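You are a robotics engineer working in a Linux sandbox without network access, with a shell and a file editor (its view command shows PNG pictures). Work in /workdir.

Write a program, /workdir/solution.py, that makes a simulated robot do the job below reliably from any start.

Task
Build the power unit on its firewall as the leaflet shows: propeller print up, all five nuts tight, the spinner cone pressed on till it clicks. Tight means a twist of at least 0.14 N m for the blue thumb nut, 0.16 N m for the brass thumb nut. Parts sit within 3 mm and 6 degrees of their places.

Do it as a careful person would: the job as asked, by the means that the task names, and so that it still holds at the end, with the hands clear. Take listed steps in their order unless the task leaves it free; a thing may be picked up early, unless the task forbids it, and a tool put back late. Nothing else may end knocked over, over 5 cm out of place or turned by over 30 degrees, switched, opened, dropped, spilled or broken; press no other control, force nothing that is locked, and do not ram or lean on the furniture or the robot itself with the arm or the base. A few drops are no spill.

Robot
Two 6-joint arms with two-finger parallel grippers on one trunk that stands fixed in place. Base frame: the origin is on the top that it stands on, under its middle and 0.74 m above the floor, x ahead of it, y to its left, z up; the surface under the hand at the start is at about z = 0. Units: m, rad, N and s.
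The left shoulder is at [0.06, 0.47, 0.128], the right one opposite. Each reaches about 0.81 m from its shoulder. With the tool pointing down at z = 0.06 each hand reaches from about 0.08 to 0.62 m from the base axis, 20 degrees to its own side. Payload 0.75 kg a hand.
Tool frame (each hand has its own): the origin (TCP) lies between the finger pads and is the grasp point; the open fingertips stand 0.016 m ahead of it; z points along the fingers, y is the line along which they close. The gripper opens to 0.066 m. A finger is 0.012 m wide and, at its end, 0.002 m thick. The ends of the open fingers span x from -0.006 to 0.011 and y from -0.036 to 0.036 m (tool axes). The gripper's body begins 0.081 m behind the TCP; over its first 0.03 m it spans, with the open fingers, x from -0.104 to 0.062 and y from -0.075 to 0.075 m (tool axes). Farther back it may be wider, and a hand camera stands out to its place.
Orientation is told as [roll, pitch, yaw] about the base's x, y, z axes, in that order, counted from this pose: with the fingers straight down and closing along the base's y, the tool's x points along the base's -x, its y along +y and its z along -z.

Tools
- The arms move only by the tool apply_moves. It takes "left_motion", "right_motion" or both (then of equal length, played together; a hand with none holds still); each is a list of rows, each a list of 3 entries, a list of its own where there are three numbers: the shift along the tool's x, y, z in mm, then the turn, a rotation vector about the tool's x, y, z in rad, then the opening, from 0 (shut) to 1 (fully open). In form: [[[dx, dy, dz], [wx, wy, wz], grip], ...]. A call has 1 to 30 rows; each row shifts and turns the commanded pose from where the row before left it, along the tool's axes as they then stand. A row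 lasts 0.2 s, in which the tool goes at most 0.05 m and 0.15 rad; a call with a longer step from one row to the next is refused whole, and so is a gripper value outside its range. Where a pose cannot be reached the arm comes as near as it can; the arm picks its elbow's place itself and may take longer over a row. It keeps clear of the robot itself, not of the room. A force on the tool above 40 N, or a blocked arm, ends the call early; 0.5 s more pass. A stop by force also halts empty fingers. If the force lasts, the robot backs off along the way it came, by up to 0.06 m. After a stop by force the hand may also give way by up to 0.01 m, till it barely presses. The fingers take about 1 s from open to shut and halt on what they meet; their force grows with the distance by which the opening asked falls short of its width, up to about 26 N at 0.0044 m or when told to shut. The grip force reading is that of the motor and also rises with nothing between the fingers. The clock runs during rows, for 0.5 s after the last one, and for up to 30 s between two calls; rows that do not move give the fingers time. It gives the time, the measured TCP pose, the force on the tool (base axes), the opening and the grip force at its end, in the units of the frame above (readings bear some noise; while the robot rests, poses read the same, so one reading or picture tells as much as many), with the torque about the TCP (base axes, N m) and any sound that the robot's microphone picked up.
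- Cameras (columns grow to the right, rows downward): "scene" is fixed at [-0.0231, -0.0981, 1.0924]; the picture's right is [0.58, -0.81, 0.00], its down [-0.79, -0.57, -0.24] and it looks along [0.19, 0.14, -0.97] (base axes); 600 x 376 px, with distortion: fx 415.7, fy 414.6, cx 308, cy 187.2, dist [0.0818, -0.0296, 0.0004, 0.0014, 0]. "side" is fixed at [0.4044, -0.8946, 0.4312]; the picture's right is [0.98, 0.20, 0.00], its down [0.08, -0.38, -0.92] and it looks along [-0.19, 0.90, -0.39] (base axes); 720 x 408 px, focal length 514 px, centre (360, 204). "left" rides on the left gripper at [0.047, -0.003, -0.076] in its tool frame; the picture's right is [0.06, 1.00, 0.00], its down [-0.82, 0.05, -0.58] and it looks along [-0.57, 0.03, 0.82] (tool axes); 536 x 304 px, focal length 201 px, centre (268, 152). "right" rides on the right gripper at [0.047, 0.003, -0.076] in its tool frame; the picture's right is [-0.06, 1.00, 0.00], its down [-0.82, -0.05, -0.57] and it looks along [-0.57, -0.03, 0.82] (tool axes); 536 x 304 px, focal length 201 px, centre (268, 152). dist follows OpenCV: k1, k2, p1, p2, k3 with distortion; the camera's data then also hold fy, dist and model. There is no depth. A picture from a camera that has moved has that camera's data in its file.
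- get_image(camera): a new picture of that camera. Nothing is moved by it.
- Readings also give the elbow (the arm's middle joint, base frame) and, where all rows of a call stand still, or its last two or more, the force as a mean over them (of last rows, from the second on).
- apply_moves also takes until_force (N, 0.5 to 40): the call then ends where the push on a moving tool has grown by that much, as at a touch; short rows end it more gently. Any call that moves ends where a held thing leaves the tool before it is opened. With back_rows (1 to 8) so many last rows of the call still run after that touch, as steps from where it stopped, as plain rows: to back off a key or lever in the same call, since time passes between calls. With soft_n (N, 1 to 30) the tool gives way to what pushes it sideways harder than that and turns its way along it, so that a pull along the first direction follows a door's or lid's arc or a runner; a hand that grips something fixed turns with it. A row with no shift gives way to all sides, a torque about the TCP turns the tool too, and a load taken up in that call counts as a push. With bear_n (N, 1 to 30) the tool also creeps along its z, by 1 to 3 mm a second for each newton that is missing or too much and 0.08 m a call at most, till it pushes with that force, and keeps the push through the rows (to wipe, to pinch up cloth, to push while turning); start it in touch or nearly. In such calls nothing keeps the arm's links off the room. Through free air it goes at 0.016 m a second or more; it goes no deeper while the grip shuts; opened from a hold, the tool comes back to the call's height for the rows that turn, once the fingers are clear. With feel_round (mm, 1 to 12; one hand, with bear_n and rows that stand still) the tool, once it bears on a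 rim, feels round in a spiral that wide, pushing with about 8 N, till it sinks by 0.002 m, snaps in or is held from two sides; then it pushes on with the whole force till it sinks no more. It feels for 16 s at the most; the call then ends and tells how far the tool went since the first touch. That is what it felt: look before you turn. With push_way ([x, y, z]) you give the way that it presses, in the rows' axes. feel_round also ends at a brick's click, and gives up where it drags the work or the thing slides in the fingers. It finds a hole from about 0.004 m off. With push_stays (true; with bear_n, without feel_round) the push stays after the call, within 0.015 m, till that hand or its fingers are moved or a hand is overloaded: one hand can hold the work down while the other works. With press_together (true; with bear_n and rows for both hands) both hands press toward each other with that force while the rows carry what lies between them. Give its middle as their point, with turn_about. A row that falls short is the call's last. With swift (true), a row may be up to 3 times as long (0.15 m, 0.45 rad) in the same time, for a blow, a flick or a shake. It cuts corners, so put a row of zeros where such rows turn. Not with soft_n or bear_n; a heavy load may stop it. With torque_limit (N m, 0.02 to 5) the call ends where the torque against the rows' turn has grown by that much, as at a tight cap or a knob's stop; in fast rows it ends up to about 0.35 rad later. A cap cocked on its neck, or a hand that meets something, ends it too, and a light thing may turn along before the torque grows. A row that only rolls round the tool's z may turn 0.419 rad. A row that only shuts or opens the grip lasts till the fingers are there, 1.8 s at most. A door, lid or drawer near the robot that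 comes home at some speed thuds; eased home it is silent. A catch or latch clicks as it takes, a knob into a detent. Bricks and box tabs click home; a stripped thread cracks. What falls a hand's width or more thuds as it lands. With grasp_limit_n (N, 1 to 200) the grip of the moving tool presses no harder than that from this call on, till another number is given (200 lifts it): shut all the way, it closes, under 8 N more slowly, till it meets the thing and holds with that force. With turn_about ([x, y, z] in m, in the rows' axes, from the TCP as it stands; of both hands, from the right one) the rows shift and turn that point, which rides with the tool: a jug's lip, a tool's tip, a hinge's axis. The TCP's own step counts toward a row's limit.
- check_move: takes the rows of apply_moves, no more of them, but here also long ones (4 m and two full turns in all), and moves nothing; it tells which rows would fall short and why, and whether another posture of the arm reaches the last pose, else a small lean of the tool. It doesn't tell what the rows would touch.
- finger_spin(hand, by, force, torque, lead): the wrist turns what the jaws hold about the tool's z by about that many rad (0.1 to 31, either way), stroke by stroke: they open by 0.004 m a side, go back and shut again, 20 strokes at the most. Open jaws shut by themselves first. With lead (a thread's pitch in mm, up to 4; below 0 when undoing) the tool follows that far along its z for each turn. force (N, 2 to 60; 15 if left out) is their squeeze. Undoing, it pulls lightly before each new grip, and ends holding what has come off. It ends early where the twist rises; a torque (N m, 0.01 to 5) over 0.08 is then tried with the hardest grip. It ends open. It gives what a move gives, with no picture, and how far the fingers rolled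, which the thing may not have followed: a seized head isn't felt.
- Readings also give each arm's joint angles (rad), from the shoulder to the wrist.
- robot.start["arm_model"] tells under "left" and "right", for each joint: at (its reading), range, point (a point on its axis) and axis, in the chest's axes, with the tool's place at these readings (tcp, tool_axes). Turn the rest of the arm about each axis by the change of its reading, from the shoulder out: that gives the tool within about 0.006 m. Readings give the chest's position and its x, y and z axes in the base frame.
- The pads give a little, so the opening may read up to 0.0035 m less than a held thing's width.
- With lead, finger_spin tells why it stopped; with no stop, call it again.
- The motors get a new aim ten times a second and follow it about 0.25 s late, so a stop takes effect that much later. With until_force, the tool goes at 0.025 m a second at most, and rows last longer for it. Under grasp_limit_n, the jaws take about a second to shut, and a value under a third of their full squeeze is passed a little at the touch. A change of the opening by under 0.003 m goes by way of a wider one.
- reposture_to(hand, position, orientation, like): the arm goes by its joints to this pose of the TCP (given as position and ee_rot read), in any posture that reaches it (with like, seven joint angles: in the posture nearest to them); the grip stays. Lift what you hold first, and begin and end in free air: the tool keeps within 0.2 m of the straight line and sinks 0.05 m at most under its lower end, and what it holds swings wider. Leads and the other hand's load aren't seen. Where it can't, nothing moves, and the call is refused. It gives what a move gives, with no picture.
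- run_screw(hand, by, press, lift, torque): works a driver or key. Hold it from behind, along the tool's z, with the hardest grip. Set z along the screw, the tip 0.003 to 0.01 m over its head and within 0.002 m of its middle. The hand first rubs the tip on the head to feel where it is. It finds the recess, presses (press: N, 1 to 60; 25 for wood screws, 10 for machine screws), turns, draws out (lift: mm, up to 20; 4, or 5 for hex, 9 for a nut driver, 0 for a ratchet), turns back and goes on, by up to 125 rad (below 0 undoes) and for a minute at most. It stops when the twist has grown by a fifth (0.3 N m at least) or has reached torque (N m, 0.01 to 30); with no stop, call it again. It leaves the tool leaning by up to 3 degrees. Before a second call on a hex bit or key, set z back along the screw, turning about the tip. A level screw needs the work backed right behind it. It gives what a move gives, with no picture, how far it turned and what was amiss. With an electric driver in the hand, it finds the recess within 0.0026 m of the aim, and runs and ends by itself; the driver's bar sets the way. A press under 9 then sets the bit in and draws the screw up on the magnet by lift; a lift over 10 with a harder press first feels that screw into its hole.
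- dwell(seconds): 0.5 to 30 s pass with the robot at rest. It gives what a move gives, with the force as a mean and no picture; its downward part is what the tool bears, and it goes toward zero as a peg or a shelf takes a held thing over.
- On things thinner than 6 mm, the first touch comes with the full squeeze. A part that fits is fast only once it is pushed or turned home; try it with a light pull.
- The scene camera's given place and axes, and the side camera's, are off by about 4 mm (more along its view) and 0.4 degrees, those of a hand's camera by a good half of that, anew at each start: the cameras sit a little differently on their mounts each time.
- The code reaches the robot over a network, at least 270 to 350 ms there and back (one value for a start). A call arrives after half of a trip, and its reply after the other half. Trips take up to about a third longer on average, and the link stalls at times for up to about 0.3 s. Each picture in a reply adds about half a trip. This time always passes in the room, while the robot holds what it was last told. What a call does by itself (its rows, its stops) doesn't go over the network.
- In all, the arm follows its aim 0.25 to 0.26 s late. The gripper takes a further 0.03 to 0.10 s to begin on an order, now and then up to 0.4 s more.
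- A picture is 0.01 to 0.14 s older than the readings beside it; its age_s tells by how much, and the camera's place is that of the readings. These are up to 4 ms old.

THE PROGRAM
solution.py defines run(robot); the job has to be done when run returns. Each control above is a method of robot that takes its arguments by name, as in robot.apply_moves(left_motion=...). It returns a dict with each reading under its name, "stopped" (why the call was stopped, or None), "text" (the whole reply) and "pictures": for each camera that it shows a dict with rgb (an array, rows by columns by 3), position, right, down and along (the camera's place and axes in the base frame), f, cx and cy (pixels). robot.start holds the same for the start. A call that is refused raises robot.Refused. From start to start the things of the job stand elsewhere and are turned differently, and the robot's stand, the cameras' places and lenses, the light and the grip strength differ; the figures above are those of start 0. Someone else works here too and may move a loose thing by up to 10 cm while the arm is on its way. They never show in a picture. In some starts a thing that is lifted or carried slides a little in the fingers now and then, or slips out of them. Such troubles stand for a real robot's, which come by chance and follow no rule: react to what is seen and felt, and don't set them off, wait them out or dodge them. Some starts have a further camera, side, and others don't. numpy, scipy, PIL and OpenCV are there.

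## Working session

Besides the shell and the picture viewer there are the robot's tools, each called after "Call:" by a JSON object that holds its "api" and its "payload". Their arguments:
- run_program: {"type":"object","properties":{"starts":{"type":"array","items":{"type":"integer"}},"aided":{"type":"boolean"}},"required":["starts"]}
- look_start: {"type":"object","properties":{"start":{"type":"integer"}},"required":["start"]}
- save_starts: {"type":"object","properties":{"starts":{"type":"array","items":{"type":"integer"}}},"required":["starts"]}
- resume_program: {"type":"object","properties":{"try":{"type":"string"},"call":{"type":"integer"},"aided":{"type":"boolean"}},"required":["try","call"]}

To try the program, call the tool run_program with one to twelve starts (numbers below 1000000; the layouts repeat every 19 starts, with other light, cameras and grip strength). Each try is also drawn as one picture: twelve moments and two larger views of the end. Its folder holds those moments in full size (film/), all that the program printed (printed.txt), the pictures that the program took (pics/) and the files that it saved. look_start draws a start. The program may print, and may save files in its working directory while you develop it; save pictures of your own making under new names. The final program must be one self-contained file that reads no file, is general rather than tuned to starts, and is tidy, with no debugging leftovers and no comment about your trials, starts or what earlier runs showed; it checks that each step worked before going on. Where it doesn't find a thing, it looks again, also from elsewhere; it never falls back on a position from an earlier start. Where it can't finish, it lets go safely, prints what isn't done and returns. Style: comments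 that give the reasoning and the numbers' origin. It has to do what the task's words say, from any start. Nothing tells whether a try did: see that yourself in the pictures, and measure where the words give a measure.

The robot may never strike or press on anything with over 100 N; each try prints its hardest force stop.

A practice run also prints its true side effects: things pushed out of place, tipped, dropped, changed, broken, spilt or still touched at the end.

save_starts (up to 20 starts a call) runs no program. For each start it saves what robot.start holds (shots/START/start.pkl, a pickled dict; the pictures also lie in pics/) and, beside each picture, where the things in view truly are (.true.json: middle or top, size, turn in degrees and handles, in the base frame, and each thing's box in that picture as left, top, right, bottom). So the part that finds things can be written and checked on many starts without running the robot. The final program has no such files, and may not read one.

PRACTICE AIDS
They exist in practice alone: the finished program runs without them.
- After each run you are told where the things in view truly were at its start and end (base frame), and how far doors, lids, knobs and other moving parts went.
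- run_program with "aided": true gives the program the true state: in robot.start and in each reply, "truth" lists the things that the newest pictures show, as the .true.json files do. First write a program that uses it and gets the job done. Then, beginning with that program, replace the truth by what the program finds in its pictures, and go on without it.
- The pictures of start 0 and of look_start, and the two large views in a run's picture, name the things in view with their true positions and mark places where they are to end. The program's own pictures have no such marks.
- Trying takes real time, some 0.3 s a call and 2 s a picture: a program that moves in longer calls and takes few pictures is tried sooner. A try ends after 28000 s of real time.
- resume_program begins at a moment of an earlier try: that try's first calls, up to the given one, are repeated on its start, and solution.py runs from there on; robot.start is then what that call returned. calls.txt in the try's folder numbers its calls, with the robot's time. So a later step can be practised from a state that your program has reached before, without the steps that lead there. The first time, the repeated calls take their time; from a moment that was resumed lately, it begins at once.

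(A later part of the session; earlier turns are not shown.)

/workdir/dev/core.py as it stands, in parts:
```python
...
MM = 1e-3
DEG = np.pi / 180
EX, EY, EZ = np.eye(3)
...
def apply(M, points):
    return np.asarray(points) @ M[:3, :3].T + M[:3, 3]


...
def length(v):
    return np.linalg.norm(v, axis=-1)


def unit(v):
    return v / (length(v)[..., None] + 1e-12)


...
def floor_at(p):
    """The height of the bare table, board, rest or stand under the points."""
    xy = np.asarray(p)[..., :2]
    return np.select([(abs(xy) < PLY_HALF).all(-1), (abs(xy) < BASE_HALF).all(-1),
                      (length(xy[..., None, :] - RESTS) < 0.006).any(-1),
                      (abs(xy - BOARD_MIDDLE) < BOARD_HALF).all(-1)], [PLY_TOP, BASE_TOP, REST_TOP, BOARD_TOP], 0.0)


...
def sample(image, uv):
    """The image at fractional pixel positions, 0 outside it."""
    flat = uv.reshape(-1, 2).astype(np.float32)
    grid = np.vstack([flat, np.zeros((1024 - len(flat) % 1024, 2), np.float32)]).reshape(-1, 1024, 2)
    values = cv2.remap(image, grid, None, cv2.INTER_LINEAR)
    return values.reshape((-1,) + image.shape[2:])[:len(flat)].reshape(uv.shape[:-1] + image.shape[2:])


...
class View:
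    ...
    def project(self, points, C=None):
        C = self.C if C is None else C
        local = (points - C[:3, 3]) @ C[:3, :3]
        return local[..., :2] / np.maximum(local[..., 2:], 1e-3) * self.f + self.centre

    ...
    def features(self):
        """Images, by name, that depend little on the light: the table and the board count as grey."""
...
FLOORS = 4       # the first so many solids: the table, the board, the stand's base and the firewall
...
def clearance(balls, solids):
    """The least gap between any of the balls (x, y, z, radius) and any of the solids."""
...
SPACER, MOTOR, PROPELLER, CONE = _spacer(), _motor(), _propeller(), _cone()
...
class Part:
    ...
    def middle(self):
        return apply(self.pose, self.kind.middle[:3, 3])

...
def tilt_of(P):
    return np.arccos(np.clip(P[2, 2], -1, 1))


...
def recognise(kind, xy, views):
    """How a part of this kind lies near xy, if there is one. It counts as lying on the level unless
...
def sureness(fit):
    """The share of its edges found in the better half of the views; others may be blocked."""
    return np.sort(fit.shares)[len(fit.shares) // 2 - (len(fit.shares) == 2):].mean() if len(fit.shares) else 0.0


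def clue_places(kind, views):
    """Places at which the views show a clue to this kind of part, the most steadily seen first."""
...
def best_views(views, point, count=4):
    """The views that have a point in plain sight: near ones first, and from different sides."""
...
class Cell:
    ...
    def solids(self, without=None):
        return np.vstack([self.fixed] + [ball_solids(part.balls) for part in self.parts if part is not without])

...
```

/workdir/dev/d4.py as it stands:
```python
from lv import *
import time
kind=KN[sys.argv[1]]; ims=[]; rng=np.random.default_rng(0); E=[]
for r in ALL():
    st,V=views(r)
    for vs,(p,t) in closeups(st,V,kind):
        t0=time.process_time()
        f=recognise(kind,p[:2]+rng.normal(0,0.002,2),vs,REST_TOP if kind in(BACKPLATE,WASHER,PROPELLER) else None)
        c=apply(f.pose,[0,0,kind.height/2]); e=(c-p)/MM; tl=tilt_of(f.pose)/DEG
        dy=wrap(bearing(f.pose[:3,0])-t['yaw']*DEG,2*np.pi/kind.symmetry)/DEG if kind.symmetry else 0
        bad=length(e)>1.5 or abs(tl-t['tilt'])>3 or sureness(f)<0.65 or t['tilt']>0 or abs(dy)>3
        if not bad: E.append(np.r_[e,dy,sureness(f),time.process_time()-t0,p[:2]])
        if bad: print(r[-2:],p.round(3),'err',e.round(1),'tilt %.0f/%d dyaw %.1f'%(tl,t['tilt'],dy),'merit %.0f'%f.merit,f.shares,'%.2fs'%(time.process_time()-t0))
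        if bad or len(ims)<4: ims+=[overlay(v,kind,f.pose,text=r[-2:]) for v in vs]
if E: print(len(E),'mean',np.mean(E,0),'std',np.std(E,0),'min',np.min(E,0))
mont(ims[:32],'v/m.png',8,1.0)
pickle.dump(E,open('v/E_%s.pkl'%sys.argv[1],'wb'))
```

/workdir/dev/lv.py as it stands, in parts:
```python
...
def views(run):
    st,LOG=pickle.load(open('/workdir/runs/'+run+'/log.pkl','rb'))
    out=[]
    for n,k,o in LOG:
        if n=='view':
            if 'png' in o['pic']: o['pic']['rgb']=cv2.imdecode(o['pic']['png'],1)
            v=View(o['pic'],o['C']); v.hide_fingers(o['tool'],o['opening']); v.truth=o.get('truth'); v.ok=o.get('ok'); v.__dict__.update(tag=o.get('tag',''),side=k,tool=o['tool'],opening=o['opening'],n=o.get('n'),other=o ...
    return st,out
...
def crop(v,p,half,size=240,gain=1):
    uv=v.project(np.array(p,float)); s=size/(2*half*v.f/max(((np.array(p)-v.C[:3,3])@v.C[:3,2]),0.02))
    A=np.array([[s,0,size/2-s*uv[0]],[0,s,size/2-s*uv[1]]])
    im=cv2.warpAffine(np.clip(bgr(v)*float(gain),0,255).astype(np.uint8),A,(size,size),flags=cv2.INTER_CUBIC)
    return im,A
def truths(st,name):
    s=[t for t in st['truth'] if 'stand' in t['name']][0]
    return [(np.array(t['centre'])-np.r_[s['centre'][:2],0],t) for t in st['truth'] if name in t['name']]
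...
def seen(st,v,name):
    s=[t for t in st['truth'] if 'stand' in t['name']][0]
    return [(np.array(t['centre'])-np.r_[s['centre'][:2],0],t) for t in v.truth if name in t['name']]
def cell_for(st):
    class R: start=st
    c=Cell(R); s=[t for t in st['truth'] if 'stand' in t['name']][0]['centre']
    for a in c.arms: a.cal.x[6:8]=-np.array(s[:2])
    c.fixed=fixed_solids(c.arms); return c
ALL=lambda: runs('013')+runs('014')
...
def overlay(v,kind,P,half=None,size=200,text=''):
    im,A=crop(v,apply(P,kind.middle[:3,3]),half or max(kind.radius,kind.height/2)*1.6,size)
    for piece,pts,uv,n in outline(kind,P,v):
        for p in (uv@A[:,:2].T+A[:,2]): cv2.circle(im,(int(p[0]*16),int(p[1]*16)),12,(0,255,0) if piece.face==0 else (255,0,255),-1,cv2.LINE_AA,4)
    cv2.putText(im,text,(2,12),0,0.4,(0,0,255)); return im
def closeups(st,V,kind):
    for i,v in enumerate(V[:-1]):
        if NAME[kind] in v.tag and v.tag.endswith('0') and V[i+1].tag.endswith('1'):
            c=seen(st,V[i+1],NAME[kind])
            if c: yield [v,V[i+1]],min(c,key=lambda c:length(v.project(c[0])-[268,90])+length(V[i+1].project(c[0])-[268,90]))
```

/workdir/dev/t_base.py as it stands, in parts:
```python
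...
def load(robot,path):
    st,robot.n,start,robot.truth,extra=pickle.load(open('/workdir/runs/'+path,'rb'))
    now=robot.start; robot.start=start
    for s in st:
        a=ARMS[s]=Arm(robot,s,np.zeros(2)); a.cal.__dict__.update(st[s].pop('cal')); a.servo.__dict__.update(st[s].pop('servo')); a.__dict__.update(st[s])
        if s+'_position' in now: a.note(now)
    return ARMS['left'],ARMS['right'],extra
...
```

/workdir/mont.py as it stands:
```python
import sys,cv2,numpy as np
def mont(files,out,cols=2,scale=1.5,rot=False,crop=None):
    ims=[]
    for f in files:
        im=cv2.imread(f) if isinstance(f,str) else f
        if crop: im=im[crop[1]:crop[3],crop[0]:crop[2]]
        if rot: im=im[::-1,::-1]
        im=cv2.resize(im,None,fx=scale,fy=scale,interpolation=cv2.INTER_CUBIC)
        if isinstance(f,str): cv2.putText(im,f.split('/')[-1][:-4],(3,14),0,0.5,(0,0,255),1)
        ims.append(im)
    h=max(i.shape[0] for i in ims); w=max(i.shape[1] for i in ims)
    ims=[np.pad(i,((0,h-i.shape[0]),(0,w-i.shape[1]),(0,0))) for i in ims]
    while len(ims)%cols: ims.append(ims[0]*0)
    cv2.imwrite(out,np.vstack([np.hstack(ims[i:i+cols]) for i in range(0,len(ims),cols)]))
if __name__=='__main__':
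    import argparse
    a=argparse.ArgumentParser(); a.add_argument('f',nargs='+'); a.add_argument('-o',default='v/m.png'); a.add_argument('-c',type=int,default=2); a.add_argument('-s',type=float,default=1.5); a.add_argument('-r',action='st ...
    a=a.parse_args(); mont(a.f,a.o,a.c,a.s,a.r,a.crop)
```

```bash
cd /workdir && cat > dev/e3.py <<'EOF'
from lv import *
ims=[]
for r in ALL():
    if r[-2:] not in ('24','29','34'): continue
    st,V=views(r)
    for vs,(c,t) in closeups(st,V,SPACER):
        if t['tilt']>30:
            f=recognise(SPACER,c,vs); print(r,c,t['yaw'],t['tilt'],f.shares,(apply(f.pose,SPACER.middle[:3,3])-c)/MM,tilt_of(f.pose)/DEG)
            for v in vs: ims+= [crop(v,c,0.025,260,1.2)[0],overlay(v,SPACER,f.pose,0.025,260)]
    if r[-2:]=='24':
        S=[v for v in V if v.tag.startswith('survey')]
        c=[q for q,t in truths(st,'spacer') if q[1]>0.4][0]
        print([np.round(p,3) for p in clue_places(SPACER,S)])
        b=best_views(S,c); f=recognise(SPACER,c,b); print(c,f.shares)
        ims+=[overlay(v,SPACER,f.pose,0.025,260) for v in b]
    if r[-2:]=='29':
        st2,ps=pickle.load(open('v/lay10.pkl','rb')); print([P[:3,3].round(3) for n,P in ps if n=='spacer'],[(q.round(3)) for q,t in truths(st,'spacer')])
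mont(ims,'v/m.png',4,1)
EOF
timeout 300 python3 dev/e3.py
```

```text
013_start24 [0.06 0.46 0.01] 180.0 90 [0.36 0.55] [ 0.74 -1.17 -0.18] 90.44869918384303
013_start24 [-0.2  -0.06  0.01] 90.0 90 [0.6  0.59] [0.13 0.49 0.71] 88.62218370065905
[array([-0.18,  0.21]), array([-0.12, -0.04]), array([ 0.07, -0.26]), array([-0.08,  0.11]), array([-0.06, -0.33]), array([-0.01,  0.07]), array([-0.2 , -0.06]), array([0.13, 0.34]), array([-0.36,  0.6 ]), array([-0. ,  0.2]), array([0.06, 0.46]), array([-0.04, -0.61]), array([-0.02, -0.61]), array([ 0.  , -0.61]), array([-0.17,  0.11]), array([-0.04, -0.04]), array([-0.  , -0.06]), array([-0.11, -0.23]), array([ 0.19, -0.18]), array([-0.4 , -0.34]), array([0.17, 0.12]), array([ 0.21, -0.23]), array([0.17, 0.1 ]), array([-0.05,  0.04]), array([0.18, 0.11]), array([0.04, 0.04]), array([-0.04,  0.04]), array([-0.12, -0.02]), array([ 0.21, -0.03]), array([ 0.22, -0.22]), array([ 0.21, -0.12]), array([-0.42, -0.36]), array([-0.02,  0.06]), array([-0.03, -0.07]), array([0.12, 0.33]), array([ 0.17, -0.2 ]), array([0.01, 0.23]), array([-0.11, -0.03]), array([-0.06,  0.03]), array([ 0.07, -0.24]), array([ 0.04, -0.04]), array([-0.05,  0.02]), array([-0.11, -0.24]), array([-0.13, -0.03]), array([ 0.2, -0.6]), array([ 0.06, -0.27]), array([0.13, 0.35]), array([0.21, 0.1 ]), array([-0.02,  0.04]), array([-0.05, -0.05]), array([-0.4 ,  0.09]), array([-0.26,  0.42]), array([-0.42, -0.41]), array([-0.39, -0.58]), array([-0.25, -0.49]), array([-0.43, -0.55]), array([ 0.21, -0.01]), array([-0.22,  0.54]), array([-0.42,  0.55]), array([-0.  ,  0.06]), array([-0.01,  0.21]), array([ 0.14, -0.6 ]), array([-0. ,  0.2]), array([-0.02, -0.07]), array([0.04, 0.03]), array([ 0.04, -0.08]), array([-0.02, -0.03]), array([ 0.2 , -0.04]), array([ 0.06, -0.25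]), array([-0.41,  0.03]), array([-0.09,  0.1 ]), array([0.01, 0.21]), array([-0.06,  0.07]), array([ 0.21, -0.11]), array([-0.23,  0.57]), array([-0.37,  0.42]), array([-0.38,  0.44]), array([0.21, 0.12]), array([-0.42,  0.53]), array([-0.31, -0.52]), array([-0.02,  0.21]), array([-0.18,  0.19]), array([-0.1 , -0.61]), array([ 0.08, -0.26]), array([ 0.2 , -0.17]), array([ 0.22, -0.2 ]), array([ 0.21, -0.1 ]), array([ 0.2 , -0.18]), array([-0.23,  0.48]), array([ 0.2 , -0.16]), array([-0.07, -0.04]), array([-0.12, -0.01]), array([0.14, 0.09]), array([-0.18,  0.23]), array([-0.02,  0.22]), array([-0.12,  0.12]), array([-0.23, -0.45]), array([-0.43, -0.34]), array([-0.41, -0.45]), array([-0.05,  0.05]), array([-0.06, -0.05]), array([-0.08, -0.33]), array([-0.12,  0.01]), array([-0.23, -0.07]), array([-0.04,  0.03]), array([0.01, 0.17]), array([0.02, 0.17]), array([0.02, 0.23]), array([-0.41, -0.34]), array([ 0.2 , -0.14]), array([-0.2 ,  0.48]), array([-0.41,  0.07]), array([ 0.21, -0.14]), array([ 0.17, -0.14]), array([0.16, 0.17]), array([0.16, 0.11]), array([ 0.21, -0.13]), array([0.17, 0.11]), array([-0.06, -0.33]), array([-0.29,  0.42]), array([-0.  , -0.07]), array([-0.12,  0.19]), array([-0.12,  0.25]), array([-0.19, -0.04]), array([-0.02,  0.05]), array([-0.34,  0.42]), array([-0.42,  0.27]), array([-0.07, -0.32]), array([-0.06, -0.61]), array([ 0.02, -0.61]), array([-0.11, -0.15]), array([0.01, 0.22]), array([-0.02, -0.08]), array([-0.1 , -0.25]), array([-0.07,  0.1 ]), array([-0.02,  0.07]), array([0.  , 0.07]), array([0.05, 0.04]), array([0.05, 0.2 ]), array([ 0.22, -0.07]), array([-0.4 ,  0.07]), array([0.05, 0.48]), array([-0.38,  0.11]), array([-0.43, -0.02]), array([-0.42, -0.19]), array([0.06, 0.48]), array([0.02, 0.04]), array([0.02, 0.09]), array([-0.35,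  0.13]), array([0.01, 0.41]), array([-0.25,  0.43]), array([-0.24,  0.44]), array([ 0.18, -0.01]), array([ 0.17, -0.01]), array([0.04, 0.47]), array([0.13, 0.33]), array([0.16, 0.08]), array([ 0.2 , -0.01]), array([ 0.04, -0.26]), array([0.04, 0.07]), array([-0.36,  0.11]), array([-0.33, -0.34]), array([-0.32, -0.26]), array([-0.29, -0.3 ]), array([-0.34, -0.28]), array([0.02, 0.07]), array([-0.35, -0.22]), array([-0.42,  0.  ]), array([-0.39,  0.05]), array([-0.37,  0.08]), array([-0.38,  0.08]), array([-0.37,  0.03]), array([-0.05, -0.04]), array([-0.03, -0.03]), array([-0.01,  0.44]), array([-0.19,  0.42]), array([-0.19,  0.36]), array([-0.19,  0.38]), array([-0.19,  0.22]), array([-0.38,  0.09]), array([ 0.17, -0.02]), array([0.04, 0.4 ]), array([-0.07, -0.01]), array([ 0.05, -0.07]), array([-0.36,  0.01]), array([-0.34,  0.02]), array([ 0.2 , -0.05]), array([-0.41, -0.01]), array([-0.38,  0.01]), array([-0.43,  0.08]), array([-0.37,  0.06]), array([-0.41,  0.01]), array([-0.06, -0.03]), array([-0.24, -0.36]), array([ 0.04, -0.08]), array([ 0.11, -0.14]), array([-0.04, -0.34]), array([-0.24, -0.38]), array([-0.19,  0.35]), array([-0.19, -0.07]), array([0.02, 0.2 ]), array([-0.01,  0.14]), array([ 0.03, -0.04]), array([0.03, 0.2 ]), array([-0.11,  0.01]), array([-0.06, -0.35]), array([ 0.04, -0.03]), array([-0.01,  0.15]), array([-0.37,  0.04]), array([-0.43,  0.05]), array([-0.02, -0.05]), array([-0.07, -0.02]), array([-0.14,  0.13]), array([-0.35, -0.05]), array([0.13, 0.1 ]), array([-0.35,  0.03]), array([0.07, 0.18]), array([-0.09,  0.44]), array([0.02, 0.19]), array([-0.01,  0.18]), array([-0.07,  0.44]), array([-0.03, -0.05]), array([ 0.12, -0.09]), array([ 0.03, -0.06]), array([ 0.07, -0.3 ]), array([ 0.03, -0.05]), array([-0.06,  0.02]), array([-0.12,  0.11]),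 array([-0.02,  0.15]), array([0.03, 0.41]), array([-0.  ,  0.15]), array([ 0.01, -0.07]), array([-0.2 , -0.03]), array([-0.11,  0.13]), array([-0.01,  0.21]), array([0.  , 0.16]), array([ 0.06, -0.23]), array([-0.  ,  0.19]), array([-0.01,  0.23]), array([-0.01, -0.06]), array([-0.12,  0.18]), array([0.01, 0.18]), array([0.03, 0.21]), array([-0.13,  0.  ]), array([0.  , 0.18]), array([-0.17,  0.22]), array([-0.08, -0.32]), array([ 0.05, -0.19]), array([-0.19, -0.05]), array([-0.08,  0.12]), array([-0.03,  0.07]), array([-0.1 ,  0.13]), array([-0.03,  0.23]), array([0.03, 0.22]), array([-0.13,  0.03]), array([0.04, 0.21]), array([-0.21, -0.38]), array([-0.12,  0.14]), array([-0.32,  0.07]), array([ 0.02, -0.07]), array([-0.05,  0.06]), array([-0.1 ,  0.29]), array([-0.08, -0.16]), array([ 0.04, -0.16]), array([ 0.  , -0.05]), array([-0.01, -0.07]), array([-0.14,  0.19]), array([-0.14,  0.24]), array([-0.14,  0.2 ]), array([-0.05, -0.33]), array([-0.04, -0.32]), array([-0.05,  0.22]), array([ 0.05, -0.21]), array([-0.17, -0.01]), array([-0.06,  0.12]), array([-0.14,  0.3 ]), array([ 0.04, -0.17]), array([-0.  ,  0.23]), array([-0.12,  0.28]), array([-0.13, -0.02]), array([-0.22, -0.06]), array([-0.14, -0.23]), array([0.11, 0.1 ]), array([-0.04, -0.34]), array([-0.09,  0.12]), array([-0.11, -0.18]), array([-0.08,  0.14]), array([-0.1 ,  0.33]), array([-0.12,  0.  ]), array([-0.01,  0.24]), array([0.02, 0.22]), array([-0.07,  0.12]), array([-0.09,  0.12]), array([-0.12,  0.3 ]), array([-0.1 ,  0.31]), array([-0.13, -0.22]), array([-0.13, -0.18]), array([-0.05, -0.06]), array([-0.12, -0.24]), array([-0.13, -0.25]), array([-0.07, -0.31]), array([0.11, 0.08]), array([-0.17, -0.09]), array([-0.17, -0.07]), array([-0.1 , -0.23]), array([-0.11, -0.25]), array([-0.12, -0.22]), array([-0.07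,  0.09]), array([-0.01, -0.08]), array([-0.09, -0.22]), array([-0.1 ,  0.27]), array([0.05, 0.08]), array([0.03, 0.23]), array([-0.08, -0.07]), array([-0.14, -0.16]), array([0.02, 0.03]), array([-0.06, -0.07]), array([-0.04, -0.08]), array([-0.12, -0.2 ]), array([-0.08,  0.09]), array([-0.06,  0.1 ]), array([-0.  ,  0.03]), array([0.01, 0.22]), array([0.01, 0.25]), array([-0.1 , -0.21]), array([-0.11, -0.22]), array([-0.  ,  0.21]), array([-0.  ,  0.24]), array([0.  , 0.14]), array([ 0.03, -0.13]), array([-0.1 ,  0.25]), array([0.  , 0.04]), array([0.06, 0.05]), array([0.05, 0.05]), array([-0.  ,  0.26]), array([0.  , 0.26]), array([0.03, 0.03]), array([-0.  ,  0.05]), array([-0.14, -0.15]), array([-0.08, -0.07]), array([-0.1, -0.1]), array([0.03, 0.07]), array([0.03, 0.05]), array([-0.12, -0.12]), array([-0.13, -0.12]), array([-0.11, -0.12]), array([-0.11, -0.14])]
[0.06 0.46 0.01] [0.5  0.46 0.59]
[array([-0.15,  0.24,  0.01]), array([-0.13,  0.34,  0.01]), array([0.03, 0.37, 0.01]), array([0.14, 0.22, 0.  ])] [array([0.03, 0.37, 0.03]), array([-0.15,  0.24,  0.03]), array([0.13, 0.22, 0.03]), array([-0.13,  0.34,  0.03])]
014_start34 [-0.2   0.12  0.01] 90.0 90 [0.44 0.49] [ 1.12 -0.56  0.73] 90.00803934438342
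```

View /workdir/v/m.png

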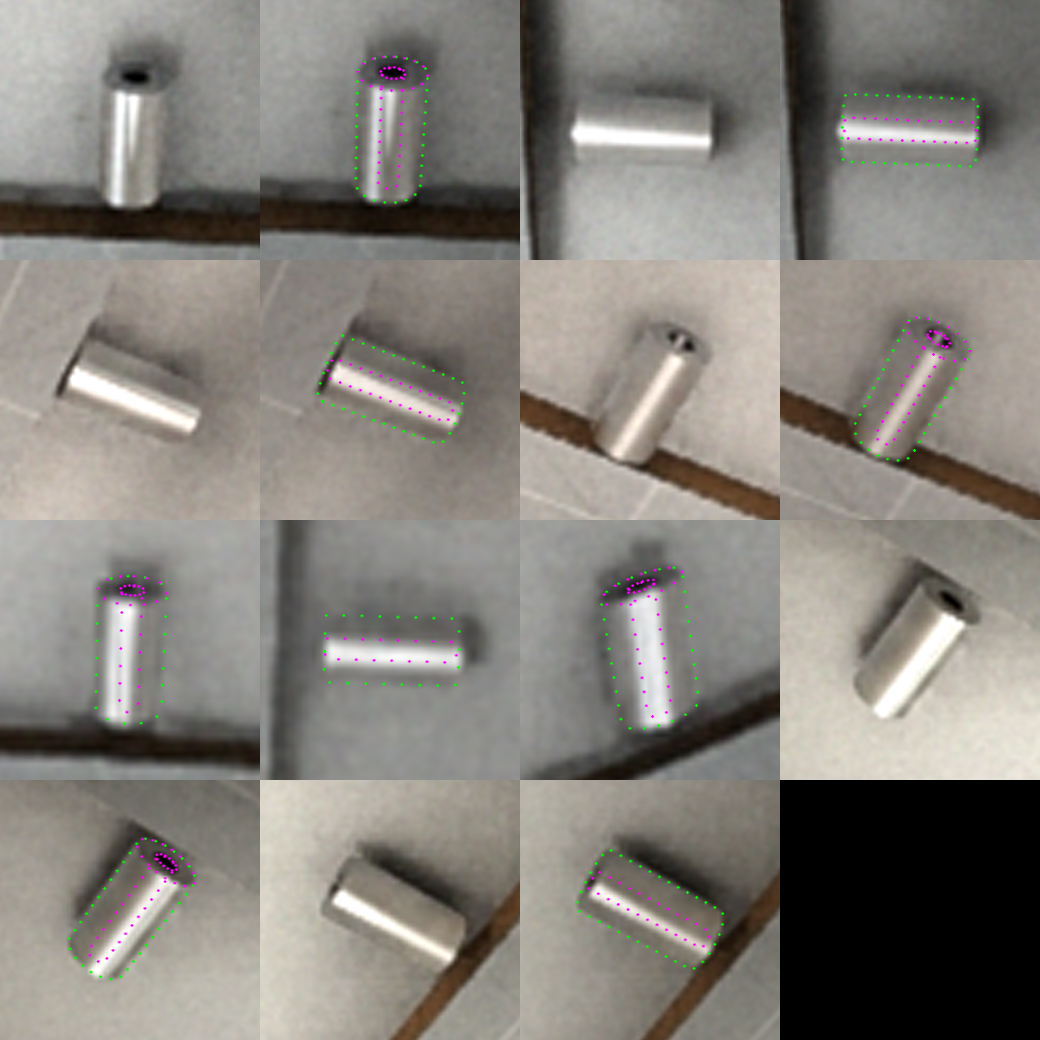

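```bash
cd /workdir && cat > dev/e4.py <<'EOF'
from lv import *
ims=[]
for r in ALL()[int(sys.argv[1])::2]:
    st,V=views(r); c=cell_for(st); S=[v for v in V if v.tag=='survey 0']+[v for v in V if v.tag=='cal'][2:6]+[v for v in V if v.tag=='cal'][8:]
    st2,ps=pickle.load(open('v/lay%d.pkl'%(int(r[-2:])%19),'rb'))
    for p,(n,P) in zip(c.parts,ps):
        if p.kind is not SPACER: p.pose=P
    so=c.solids(); so[:len(c.fixed),7]=0
    free=lambda p: clearance(np.array([[*p[:2],floor_at(p)+0.011,0]]),so[FLOORS:])>0.002
    T=[q for q,t in truths(st,'spacer')+sum([seen(st,v,'spacer') for v in V],[])]
    out=[]
    for xy in [p for p in clue_places(SPACER,S) if free(p)][:24]:
        b=best_views(S,np.r_[xy,floor_at(xy)+0.012])
        if len(b)<2: continue
        f=recognise(SPACER,xy,b); m=apply(f.pose,SPACER.middle[:3,3]); true=min(length(q-m) for q in T)<0.006
        if (true and (tilt_of(f.pose)>1 or sureness(f)<0.65)) or (not true and sureness(f)>0.36 and free(m) and min(length(q-m) for q in T)>0.02):
            out.append('%s%s %.2f %s'%('TRUE' if true else 'f','L' if tilt_of(f.pose)>1 else 'U',sureness(f),m[:2].round(2)))
    print(r[-2:],*out,sep=' | ',flush=True)
EOF
(timeout 500 python3 dev/e4.py 0 > v/e10.txt 2>&1 & timeout 500 python3 dev/e4.py 1 > v/e11.txt 2>&1; wait); cat v/e10.txt v/e11.txt
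```

```text
19 | fL 0.46 [ 0.   -0.07] | fL 0.36 [0.   0.07] | fU 0.38 [0.04 0.03] | fU 0.42 [0.16 0.14] | fL 0.42 [0.04 0.21]
22 | fU 0.49 [ 0.   -0.07] | fU 0.47 [0.   0.07] | fL 0.37 [-0.04  0.05] | fL 0.37 [0.02 0.07] | fU 0.42 [0.16 0.15]
24 | TRUEL 0.69 [-0.2  -0.06] | fL 0.39 [-0.02 -0.06] | fL 0.40 [-0.42 -0.36] | TRUEL 0.49 [0.06 0.46]
26 | fL 0.42 [ 0.   -0.07] | fL 0.43 [0.   0.07] | fU 0.42 [0.1  0.19] | fU 0.39 [-0.09  0.37] | fL 0.37 [0.1  0.17] | fL 0.46 [0.14 0.16] | fL 0.48 [0.14 0.18] | fU 0.46 [0.11 0.17] | fL 0.50 [0.06 0.14] | fL 0.39 [0.04 0.04] | fU 0.41 [0.09 0.23]
28 | fL 0.40 [ 0.   -0.07] | fL 0.44 [-0.    0.07] | fU 0.42 [0.19 0.29] | fU 0.37 [-0.05  0.04] | fL 0.41 [0.16 0.3 ] | fU 0.36 [-0.14 -0.4 ]
30 | fU 0.39 [ 0.   -0.07] | fL 0.36 [0.   0.07] | fU 0.41 [0.17 0.41] | fU 0.44 [0.18 0.42] | fU 0.37 [-0.04  0.05] | fU 0.43 [0.16 0.13]
20 | fL 0.50 [-0.    0.08] | fU 0.45 [0.1  0.37] | TRUEU 0.64 [0.14 0.31] | fL 0.38 [0.12 0.23] | fU 0.45 [0.11 0.22] | fU 0.37 [-0.04 -0.05] | fU 0.36 [ 0.04 -0.05] | fL 0.40 [-0.   -0.07] | fL 0.51 [0.06 0.26] | TRUEU 0.36 [-0.31  0.06]
33 | fU 0.39 [-0.    0.07] | TRUEU 0.56 [-0.18 -0.06] | fU 0.37 [-0.16  0.02] | fU 0.37 [0.08 0.4 ]
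35 | fU 0.43 [0.   0.07] | fU 0.37 [0.17 0.29] | fU 0.39 [-0.29 -0.04] | fU 0.39 [0.04 0.03]
37 | TRUEU 0.63 [-0.19  0.05] | fU 0.38 [-0.04  0.05] | fL 0.49 [0.   0.08] | fU 0.37 [ 0.04 -0.05] | fL 0.50 [ 0.   -0.07] | fU 0.36 [-0.05  0.04]
21 | fL 0.38 [ 0.   -0.07] | fU 0.48 [-0.18 -0.02] | fU 0.45 [0.   0.07]
23 | fU 0.46 [ 0.   -0.07] | fU 0.37 [0.03 0.15] | fU 0.43 [0.02 0.19] | fU 0.42 [0.   0.07] | fL 0.38 [-0.37 -0.41] | fL 0.46 [-0.06 -0.04] | fU 0.39 [0.12 0.39]
25 | fU 0.51 [ 0.   -0.07] | fU 0.44 [0.   0.07] | fL 0.38 [-0.37 -0.41] | fU 0.36 [-0.34 -0.04]
27 | fU 0.42 [ 0.   -0.07] | fU 0.44 [0.   0.07] | fU 0.39 [0.11 0.21] | fU 0.37 [0.16 0.17] | fU 0.37 [-0.05 -0.05] | fU 0.40 [ 0.04 -0.03]
29 | fU 0.42 [ 0.   -0.07] | fL 0.37 [-0.    0.07] | fU 0.37 [ 0.04 -0.49] | fU 0.39 [0.01 0.25] | fU 0.39 [ 0.03 -0.04] | fL 0.42 [0.06 0.24]
31 | fU 0.37 [ 0.04 -0.05] | fL 0.43 [-0.    0.07] | fL 0.47 [-0.01 -0.07]
32 | fL 0.39 [-0.    0.07] | fL 0.38 [-0.1   0.43] | TRUEU 0.58 [0.14 0.24] | fU 0.39 [-0.1   0.37]
34 | fL 0.44 [-0.    0.07] | TRUEL 0.56 [-0.2   0.12] | fU 0.49 [0.14 0.13] | fU 0.53 [0.16 0.13] | fU 0.38 [ 0.04 -0.05] | fU 0.38 [-0.04  0.05]
36 | fL 0.42 [-0.09  0.38] | fU 0.37 [-0.15  0.38] | fL 0.41 [-0.    0.07] | fL 0.42 [-0.12  0.43] | fL 0.42 [-0.14  0.43] | fL 0.43 [-0.16  0.37]
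```

```bash
cd /workdir && cat > dev/e4.py <<'EOF'
from lv import *
def streak(P, views):
    scores = []
    for view in views:
        side = unit(np.cross(P[:3, 2], P[:3, 3] - view.C[:3, 3]))
        line = apply(P, np.outer(np.r_[-6, 3:23:3, 31] * MM, EZ))
        light = sample(view.features["light"], view.project(line + np.arange(-9, 9.1)[:, None, None] * MM * side))
        along = light[:, 1:-1]
        ridge = np.median(along[5:-5] - np.maximum(along[:-10], along[10:]), axis=1)
        ends = along.mean(1)[5:-5] - light[5:-5, [0, -1]].max(1)
        scores.append(np.minimum(ridge, ends).max())
    return np.array(scores)
for r in ALL()[int(sys.argv[1])::2]:
    st,V=views(r); c=cell_for(st); S=[v for v in V if v.tag=='survey 0']+[v for v in V if v.tag=='cal'][2:6]+[v for v in V if v.tag=='cal'][8:]
    st2,ps=pickle.load(open('v/lay%d.pkl'%(int(r[-2:])%19),'rb'))
    for p,(n,P) in zip(c.parts,ps):
        if p.kind is not SPACER: p.pose=P
    so=c.solids(); so[:len(c.fixed),7]=0
    free=lambda p: clearance(np.array([[*p[:2],floor_at(p)+0.011,0]]),so[FLOORS:])>0.002
    T=[q for q,t in truths(st,'spacer')+sum([seen(st,v,'spacer') for v in V],[])]
    out=[]
    for vs,(q,t) in closeups(st,V,SPACER):
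        if t['tilt']>30:
            f=recognise(SPACER,q,vs); out.append('CLOSE %s %s'%(f.shares,streak(f.pose,vs)))
    for xy in [p for p in clue_places(SPACER,S) if free(p)][:24]:
        b=best_views(S,np.r_[xy,floor_at(xy)+0.012])
        if len(b)<2: continue
        f=recognise(SPACER,xy,b); m=apply(f.pose,SPACER.middle[:3,3]); true=min(length(q-m) for q in T)<0.006
        if tilt_of(f.pose)>1 and (true or (sureness(f)>0.3 and free(m) and streak(f.pose,b).mean()>0.08)):
            out.append('%s %.2f %s %s'%('TRUE' if true else 'f',sureness(f),m[:2].round(2),streak(f.pose,b)))
    print(r[-2:],*out,sep=' | ',flush=True)
EOF
(timeout 500 python3 dev/e4.py 0 > v/e10.txt 2>&1 & timeout 500 python3 dev/e4.py 1 > v/e11.txt 2>&1; wait); cat v/e10.txt v/e11.txt
```

```text
19
22
24 | CLOSE [0.36 0.55] [0.42 0.51] | CLOSE [0.6  0.59] [0.45 0.33] | TRUE 0.69 [-0.2  -0.06] [0.25 0.34 0.08 0.13] | TRUE 0.49 [0.06 0.46] [0.49 0.04]
26
28
30
20
33
35
37
21
23
25
27
29
31
32
34 | CLOSE [0.44 0.49] [0.33 0.26] | TRUE 0.56 [-0.2   0.12] [ 0.22  0.21 -0.02  0.19]
36
```

```bash
cd /workdir && python3 - <<'EOF'
import pickle,glob,collections
for f in ['runs/012_start8','runs/010_start8','runs/010_start3','runs/009_start3','runs/008_start3']:
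    try: d=pickle.load(open(f+'/log.pkl','rb'))
    except Exception as e: print(f,e); continue
    L=d[1] if isinstance(d,tuple) else d
    keys=collections.Counter(); extra=collections.Counter()
    for n,k,o in L:
        if isinstance(o,dict) and 'text' in o:
            keys.update(o.keys())
            for l in o['text'].split('\n'):
                if not l.startswith(('left_','right_','chest','t:')): extra[l[:230]]+=1
            if o.get('stopped'): extra['STOPPED='+str(o['stopped'])[:200]]+=1
    print(f,[k for k in keys if not k.startswith(('left_','right_'))])
    for l,c in extra.most_common(22): print('   ',c,l)
EOF
timeout 200 python3 dev/d4.py cone | cut -c1-200; cat runs/010_start8/printed.txt | tail -20 | cut -c1-600
```

```text
runs/012_start8 ['stopped', 'text', 't', "right joints allow a turn about the tool's z of", 'chest position', 'chest axes', 'truth', 'pictures', 'every row is in reach', 'right hand would fall short', 'taken', 'the right tool went since the first touch', 'heard']
    102 every row is in reach
    32 taken
    21 right joints allow a turn about the tool's z of: [3.491, -2.443]
    6 right joints allow a turn about the tool's z of: [3.665, -2.269]
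    4 right joints allow a turn about the tool's z of: [2.618, -3.316]
    4 right joints allow a turn about the tool's z of: [4.014, -1.92]
    3 right hand would fall short: row 2 (row 2: the arm would meet the robot's body; short by 0.033 m and 0.0 rad; no clear posture reaches the last pose from here)
    3 right joints allow a turn about the tool's z of: [3.665, -2.443]
    3 right joints allow a turn about the tool's z of: [3.84, -2.094]
    2 right joints allow a turn about the tool's z of: [3.142, -2.793]
    2 right hand would fall short: row 2 (row 2: the arm would meet the robot's body; short by 0.022 m and 0.0 rad; no clear posture reaches the last pose from here)
    2 right hand would fall short: row 2 (row 2: the arm would meet the robot's body; short by 0.062 m and 0.0 rad; no clear posture reaches the last pose from here)
    2 right hand would fall short: row 2 (row 2: the arm would meet the robot's body; short by 0.025 m and 0.0 rad; no clear posture reaches the last pose from here)
    2 right joints allow a turn about the tool's z of: [0.175, -1.047]
    1 right joints allow a turn about the tool's z of: [2.793, -3.142]
    1 right hand would fall short: row 2 (row 2: the arm would meet the robot's body; short by 0.021 m and 0.0 rad; no clear posture reaches the last pose from here)
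    1 right hand would fall short: row 2 (row 2: the arm would meet the robot's body; short by 0.009 m and 0.0 rad; no clear posture reaches the last pose from here; it does with the tool turned by [-0.262, 0.017, 0.0] rad about the bas
    1 right hand would fall short: row 2 (row 2: the arm would meet the robot's body; short by 0.039 m and 0.0 rad; no clear posture reaches the last pose from here)
    1 right hand would fall short: row 2 (row 2: the arm would meet the robot's body; short by 0.006 m and 0.0 rad; no clear posture reaches the last pose from here; it does with the tool turned by [-0.401, 0.314, -0.122] rad about the 
    1 right hand would fall short: row 2 (row 2: the arm would meet the robot's body; short by 0.008 m and 0.0 rad; no clear posture reaches the last pose from here)
    1 right hand would fall short: row 2 (row 2: the arm would meet the robot's body; short by 0.058 m and 0.0 rad; no clear posture reaches the last pose from here)
    1 right hand would fall short: row 2 (row 2: the arm would meet the robot's body; short by 0.006 m and 0.0 rad; no clear posture reaches the last pose from here; it does with the tool turned by [-0.524, 0.052, 0.0] rad about the bas
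runs/010_start8 ['stopped', 'text', 't', "left joints allow a turn about the tool's z of", 'chest position', 'chest axes', 'truth', 'pictures', "right joints allow a turn about the tool's z of", 'taken', 'the left tool went since the first touch', 'stopped in row 3 (left hand)', 'stopped in row 7 (left hand)', 'the right tool went since the first touch', 'stopped in row 3 (right hand)', 'stopped in row 6 (right hand)']
    106 taken
    63 left joints allow a turn about the tool's z of: [2.967, -2.967]
    48 right joints allow a turn about the tool's z of: [2.967, -2.967]
    42 left joints allow a turn about the tool's z of: [0.175, -5.76]
    28 left joints allow a turn about the tool's z of: [5.76, -0.175]
    21 right joints allow a turn about the tool's z of: [0.175, -5.76]
    20 left joints allow a turn about the tool's z of: [2.967, -3.142]
    14 right joints allow a turn about the tool's z of: [5.76, -0.175]
    13 left joints allow a turn about the tool's z of: [3.84, -2.094]
    12 left joints allow a turn about the tool's z of: [3.142, -2.793]
    11 left joints allow a turn about the tool's z of: [2.443, -3.491]
    10 right joints allow a turn about the tool's z of: [3.491, -2.443]
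    7 right joints allow a turn about the tool's z of: [4.014, -1.92]
    6 right joints allow a turn about the tool's z of: [3.142, -2.793]
    5 left joints allow a turn about the tool's z of: [2.094, -3.84]
    4 left joints allow a turn about the tool's z of: [2.269, -3.665]
    4 left joints allow a turn about the tool's z of: [1.222, -4.712]
    4 left joints allow a turn about the tool's z of: [3.665, -2.269]
    3 left joints allow a turn about the tool's z of: [2.793, -3.142]
    3 left joints allow a turn about the tool's z of: [3.84, -2.269]
    3 right joints allow a turn about the tool's z of: [3.665, -2.269]
    3 right joints allow a turn about the tool's z of: [4.363, -1.571]
runs/010_start3 ['stopped', 'text', 't', "left joints allow a turn about the tool's z of", 'chest position', 'chest axes', 'truth', 'pictures', "right joints allow a turn about the tool's z of", 'taken', 'the left tool went since the first touch', 'stopped in row 3 (left hand)', 'the left upper arm leant on something, up to 12 N', 'the left upper arm leant on something, up to 16 N', 'the right tool went since the first touch', 'stopped in row 3 (right hand)', 'stopped in row 6 (left hand)', 'stopped in row 8 (right hand)', 'heard']
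    114 taken
    86 left joints allow a turn about the tool's z of: [2.967, -2.967]
    48 right joints allow a turn about the tool's z of: [3.142, -2.967]
    42 left joints allow a turn about the tool's z of: [0.175, -5.76]
    42 right joints allow a turn about the tool's z of: [0.175, -5.76]
    30 right joints allow a turn about the tool's z of: [5.76, -0.175]
    28 left joints allow a turn about the tool's z of: [5.76, -0.175]
    17 right joints allow a turn about the tool's z of: [3.665, -2.443]
    12 left joints allow a turn about the tool's z of: [3.142, -2.793]
    9 right joints allow a turn about the tool's z of: [3.665, -2.269]
    8 right joints allow a turn about the tool's z of: [3.142, -2.793]
    8 left joints allow a turn about the tool's z of: [3.84, -2.094]
    8 right joints allow a turn about the tool's z of: [3.491, -2.443]
    7 stopped in row 3 (right hand): it sank and bears again, or is held from two sides; the commanded pose is now the measured one
    7 STOPPED=stopped in row 3 (right hand): it sank and bears again, or is held from two sides; the commanded pose is now the measured one
    7 left joints allow a turn about the tool's z of: [3.665, -2.269]
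    7 right joints allow a turn about the tool's z of: [4.189, -1.745]
    5 left joints allow a turn about the tool's z of: [3.142, -2.967]
    4 left joints allow a turn about the tool's z of: [2.793, -3.142]
    3 stopped in row 3 (left hand): it sank and bears again, or is held from two sides; the commanded pose is now the measured one
    3 STOPPED=stopped in row 3 (left hand): it sank and bears again, or is held from two sides; the commanded pose is now the measured one
    3 left joints allow a turn about the tool's z of: [2.967, -3.142]
runs/009_start3 ['stopped', 'text', 't', "left joints allow a turn about the tool's z of", 'chest position', 'chest axes', 'truth', 'pictures', 'taken', 'stopped in row 8 (left hand)']
    11 left joints allow a turn about the tool's z of: [1.571, -4.363]
    10 left joints allow a turn about the tool's z of: [4.363, -1.571]
    8 taken
    2 left joints allow a turn about the tool's z of: [2.967, -2.967]
    1 stopped in row 8 (left hand): the torque grew by the amount asked; the commanded pose is now the measured one
    1 STOPPED=stopped in row 8 (left hand): the torque grew by the amount asked; the commanded pose is now the measured one
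runs/008_start3 ['stopped', 'text', 't', "left joints allow a turn about the tool's z of", 'chest position', 'chest axes', 'truth', 'pictures', "right joints allow a turn about the tool's z of", 'taken', 'the left upper arm leant on something, up to 21 N', 'the left upper arm leant on something, up to 26 N', 'fingers rolled', 'strokes']
    78 left joints allow a turn about the tool's z of: [2.967, -2.967]
    50 taken
    10 right joints allow a turn about the tool's z of: [3.491, -2.443]
    8 right joints allow a turn about the tool's z of: [3.665, -2.443]
    3 left joints allow a turn about the tool's z of: [2.793, -3.142]
    3 right joints allow a turn about the tool's z of: [3.142, -2.793]
    2 left joints allow a turn about the tool's z of: [3.84, -2.094]
    2 stopped: the arm has no room for the strokes
    2 STOPPED=the arm has no room for the strokes
    1 left joints allow a turn about the tool's z of: [3.142, -2.793]
    1 left joints allow a turn about the tool's z of: [2.443, -3.665]
    1 left joints allow a turn about the tool's z of: [2.269, -3.665]
    1 right joints allow a turn about the tool's z of: [2.793, -3.142]
    1 right joints allow a turn about the tool's z of: [3.665, -2.269]
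    1 right joints allow a turn about the tool's z of: [3.84, -2.269]
    1 right joints allow a turn about the tool's z of: [2.269, -3.665]
    1 right joints allow a turn about the tool's z of: [2.094, -3.84]
    1 the left upper arm leant on something, up to 21 N
    1 the left upper arm leant on something, up to 26 N
    1 fingers rolled: 3.019
    1 strokes: 5
    1 fingers rolled: 0.052Traceback (most recent call last):
  File "/workdir/dev/d4.py", line 8, in <module>
    f=recognise(kind,p[:2]+rng.normal(0,0.002,2),vs,REST_TOP if kind in(BACKPLATE,WASHER,PROPELLER) else None)
TypeError: recognise() takes 3 positional arguments but 4 were given
```

```bash
cd /workdir && cat dev/d4.py; sed -i 's/,REST_TOP if kind in(BACKPLATE,WASHER,PROPELLER) else None//' dev/d4.py;  timeout 200 python3 dev/d4.py cone | cut -c1-200; python3 - <<'EOF'
import pickle
for f in ['runs/012_start8','runs/010_start3']:
    d=pickle.load(open(f+'/log.pkl','rb')); L=d[1] if isinstance(d,tuple) else d
    for n,k,o in L:
        if isinstance(o,dict) and 'heard' in o: print(f,repr(o['heard']),o['stopped'])
EOF
grep -n -B3 -A6 heard runs/012_start8/*.txt | cut -c1-260 | head -40
```

```text
from lv import *
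import time
kind=KN[sys.argv[1]]; ims=[]; rng=np.random.default_rng(0); E=[]
for r in ALL():
    st,V=views(r)
    for vs,(p,t) in closeups(st,V,kind):
        t0=time.process_time()
        f=recognise(kind,p[:2]+rng.normal(0,0.002,2),vs,REST_TOP if kind in(BACKPLATE,WASHER,PROPELLER) else None)
        c=apply(f.pose,[0,0,kind.height/2]); e=(c-p)/MM; tl=tilt_of(f.pose)/DEG
        dy=wrap(bearing(f.pose[:3,0])-t['yaw']*DEG,2*np.pi/kind.symmetry)/DEG if kind.symmetry else 0
        bad=length(e)>1.5 or abs(tl-t['tilt'])>3 or sureness(f)<0.65 or t['tilt']>0 or abs(dy)>3
        if not bad: E.append(np.r_[e,dy,sureness(f),time.process_time()-t0,p[:2]])
        if bad: print(r[-2:],p.round(3),'err',e.round(1),'tilt %.0f/%d dyaw %.1f'%(tl,t['tilt'],dy),'merit %.0f'%f.merit,f.shares,'%.2fs'%(time.process_time()-t0))
        if bad or len(ims)<4: ims+=[overlay(v,kind,f.pose,text=r[-2:]) for v in vs]
if E: print(len(E),'mean',np.mean(E,0),'std',np.std(E,0),'min',np.min(E,0))
mont(ims[:32],'v/m.png',8,1.0)
pickle.dump(E,open('v/E_%s.pkl'%sys.argv[1],'wb'))
19 [-0.31 -0.26  0.02] err [ 1.1  1.2 -0.5] tilt 117/118 dyaw -0.1 merit 64 [0.73 0.62] 0.37s
21 [-0.09 -0.45  0.04] err [ 0.6  1.5 -1.5] tilt 18/18 dyaw 0.1 merit 77 [0.94 0.69] 0.53s
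24 [-0.33 -0.24  0.02] err [ 0.9  0.2 -0.1] tilt 116/118 dyaw -0.8 merit 78 [0.79 0.83] 0.36s
28 [-0.11 -0.44  0.04] err [ 0.2  1.7 -1.3] tilt 19/18 dyaw -1.1 merit 95 [0.97 0.93] 0.50s
29 [-0.33 -0.18  0.02] err [ 0.9 -0.  -0.1] tilt 118/118 dyaw -6.2 merit 63 [0.72 0.64] 0.36s
31 [-0.11 -0.43  0.04] err [ 0.3  1.1 -1. ] tilt 0/0 dyaw 0.2 merit 86 [0.81 0.94] 0.36s
32 [-0.31 -0.16  0.02] err [-0.   0.5  0.1] tilt 117/119 dyaw 7.6 merit 76 [0.73 0.81] 0.39s
35 [ 0.06 -0.56  0.02] err [ 0.4  0.7 -0.2] tilt 118/116 dyaw -6.5 merit 77 [0.81 0.75] 0.36s
11 mean [ 0.31  0.71 -1.    0.38  0.88  0.39 -0.1  -0.35] std [0.18 0.23 0.01 0.51 0.03 0.07 0.07 0.08] min [-0.01  0.34 -1.02 -0.51  0.83  0.34 -0.21 -0.43]
runs/012_start8 'snap' None
runs/010_start3 'thud' stopped in row 8 (right hand): the held thing left the tool; the commanded pose is now the measured one
runs/012_start8/out.txt-76-665 right look press True 219/238 True [-0.1 -0.1 -0.1] [ 0.   -0.   -0.01]
runs/012_start8/out.txt-77-       cone (array([0.   , 0.   , 0.138]), 90.0, 1, [0.109, 0.166])
runs/012_start8/out.txt-78-666    perr z0.105 [-0.1 -0.   1.6] tilt [ 0.  -0.4] F [ 5.9 10.2  5.4] 
runs/012_start8/out.txt:79:t: 992.5 | heard: snap 0.0474
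runs/012_start8/out.txt-80-667 right look press True 210/231 True [-0.2 -0.2 -0.1] [-0. -0. -0.]
runs/012_start8/out.txt-81-       cone (array([0.   , 0.   , 0.135]), 90.0, 1, [0.107, 0.164])
runs/012_start8/out.txt-82-668    perr z0.102 [-0.1 -0.   4.6] tilt [ 0.5 -0.7] F [5.5 8.9 8.8] 
runs/012_start8/out.txt-83-t: 994.6 0.0474
runs/012_start8/out.txt-84-669 right look press True 217/237 True [-0.  -0.1  0.1] [ 0.01 -0.01 -0.  ]
runs/012_start8/out.txt-85-       cone (array([-0.001,  0.   ,  0.135]), 90.0, 1, [0.107, 0.164])
```

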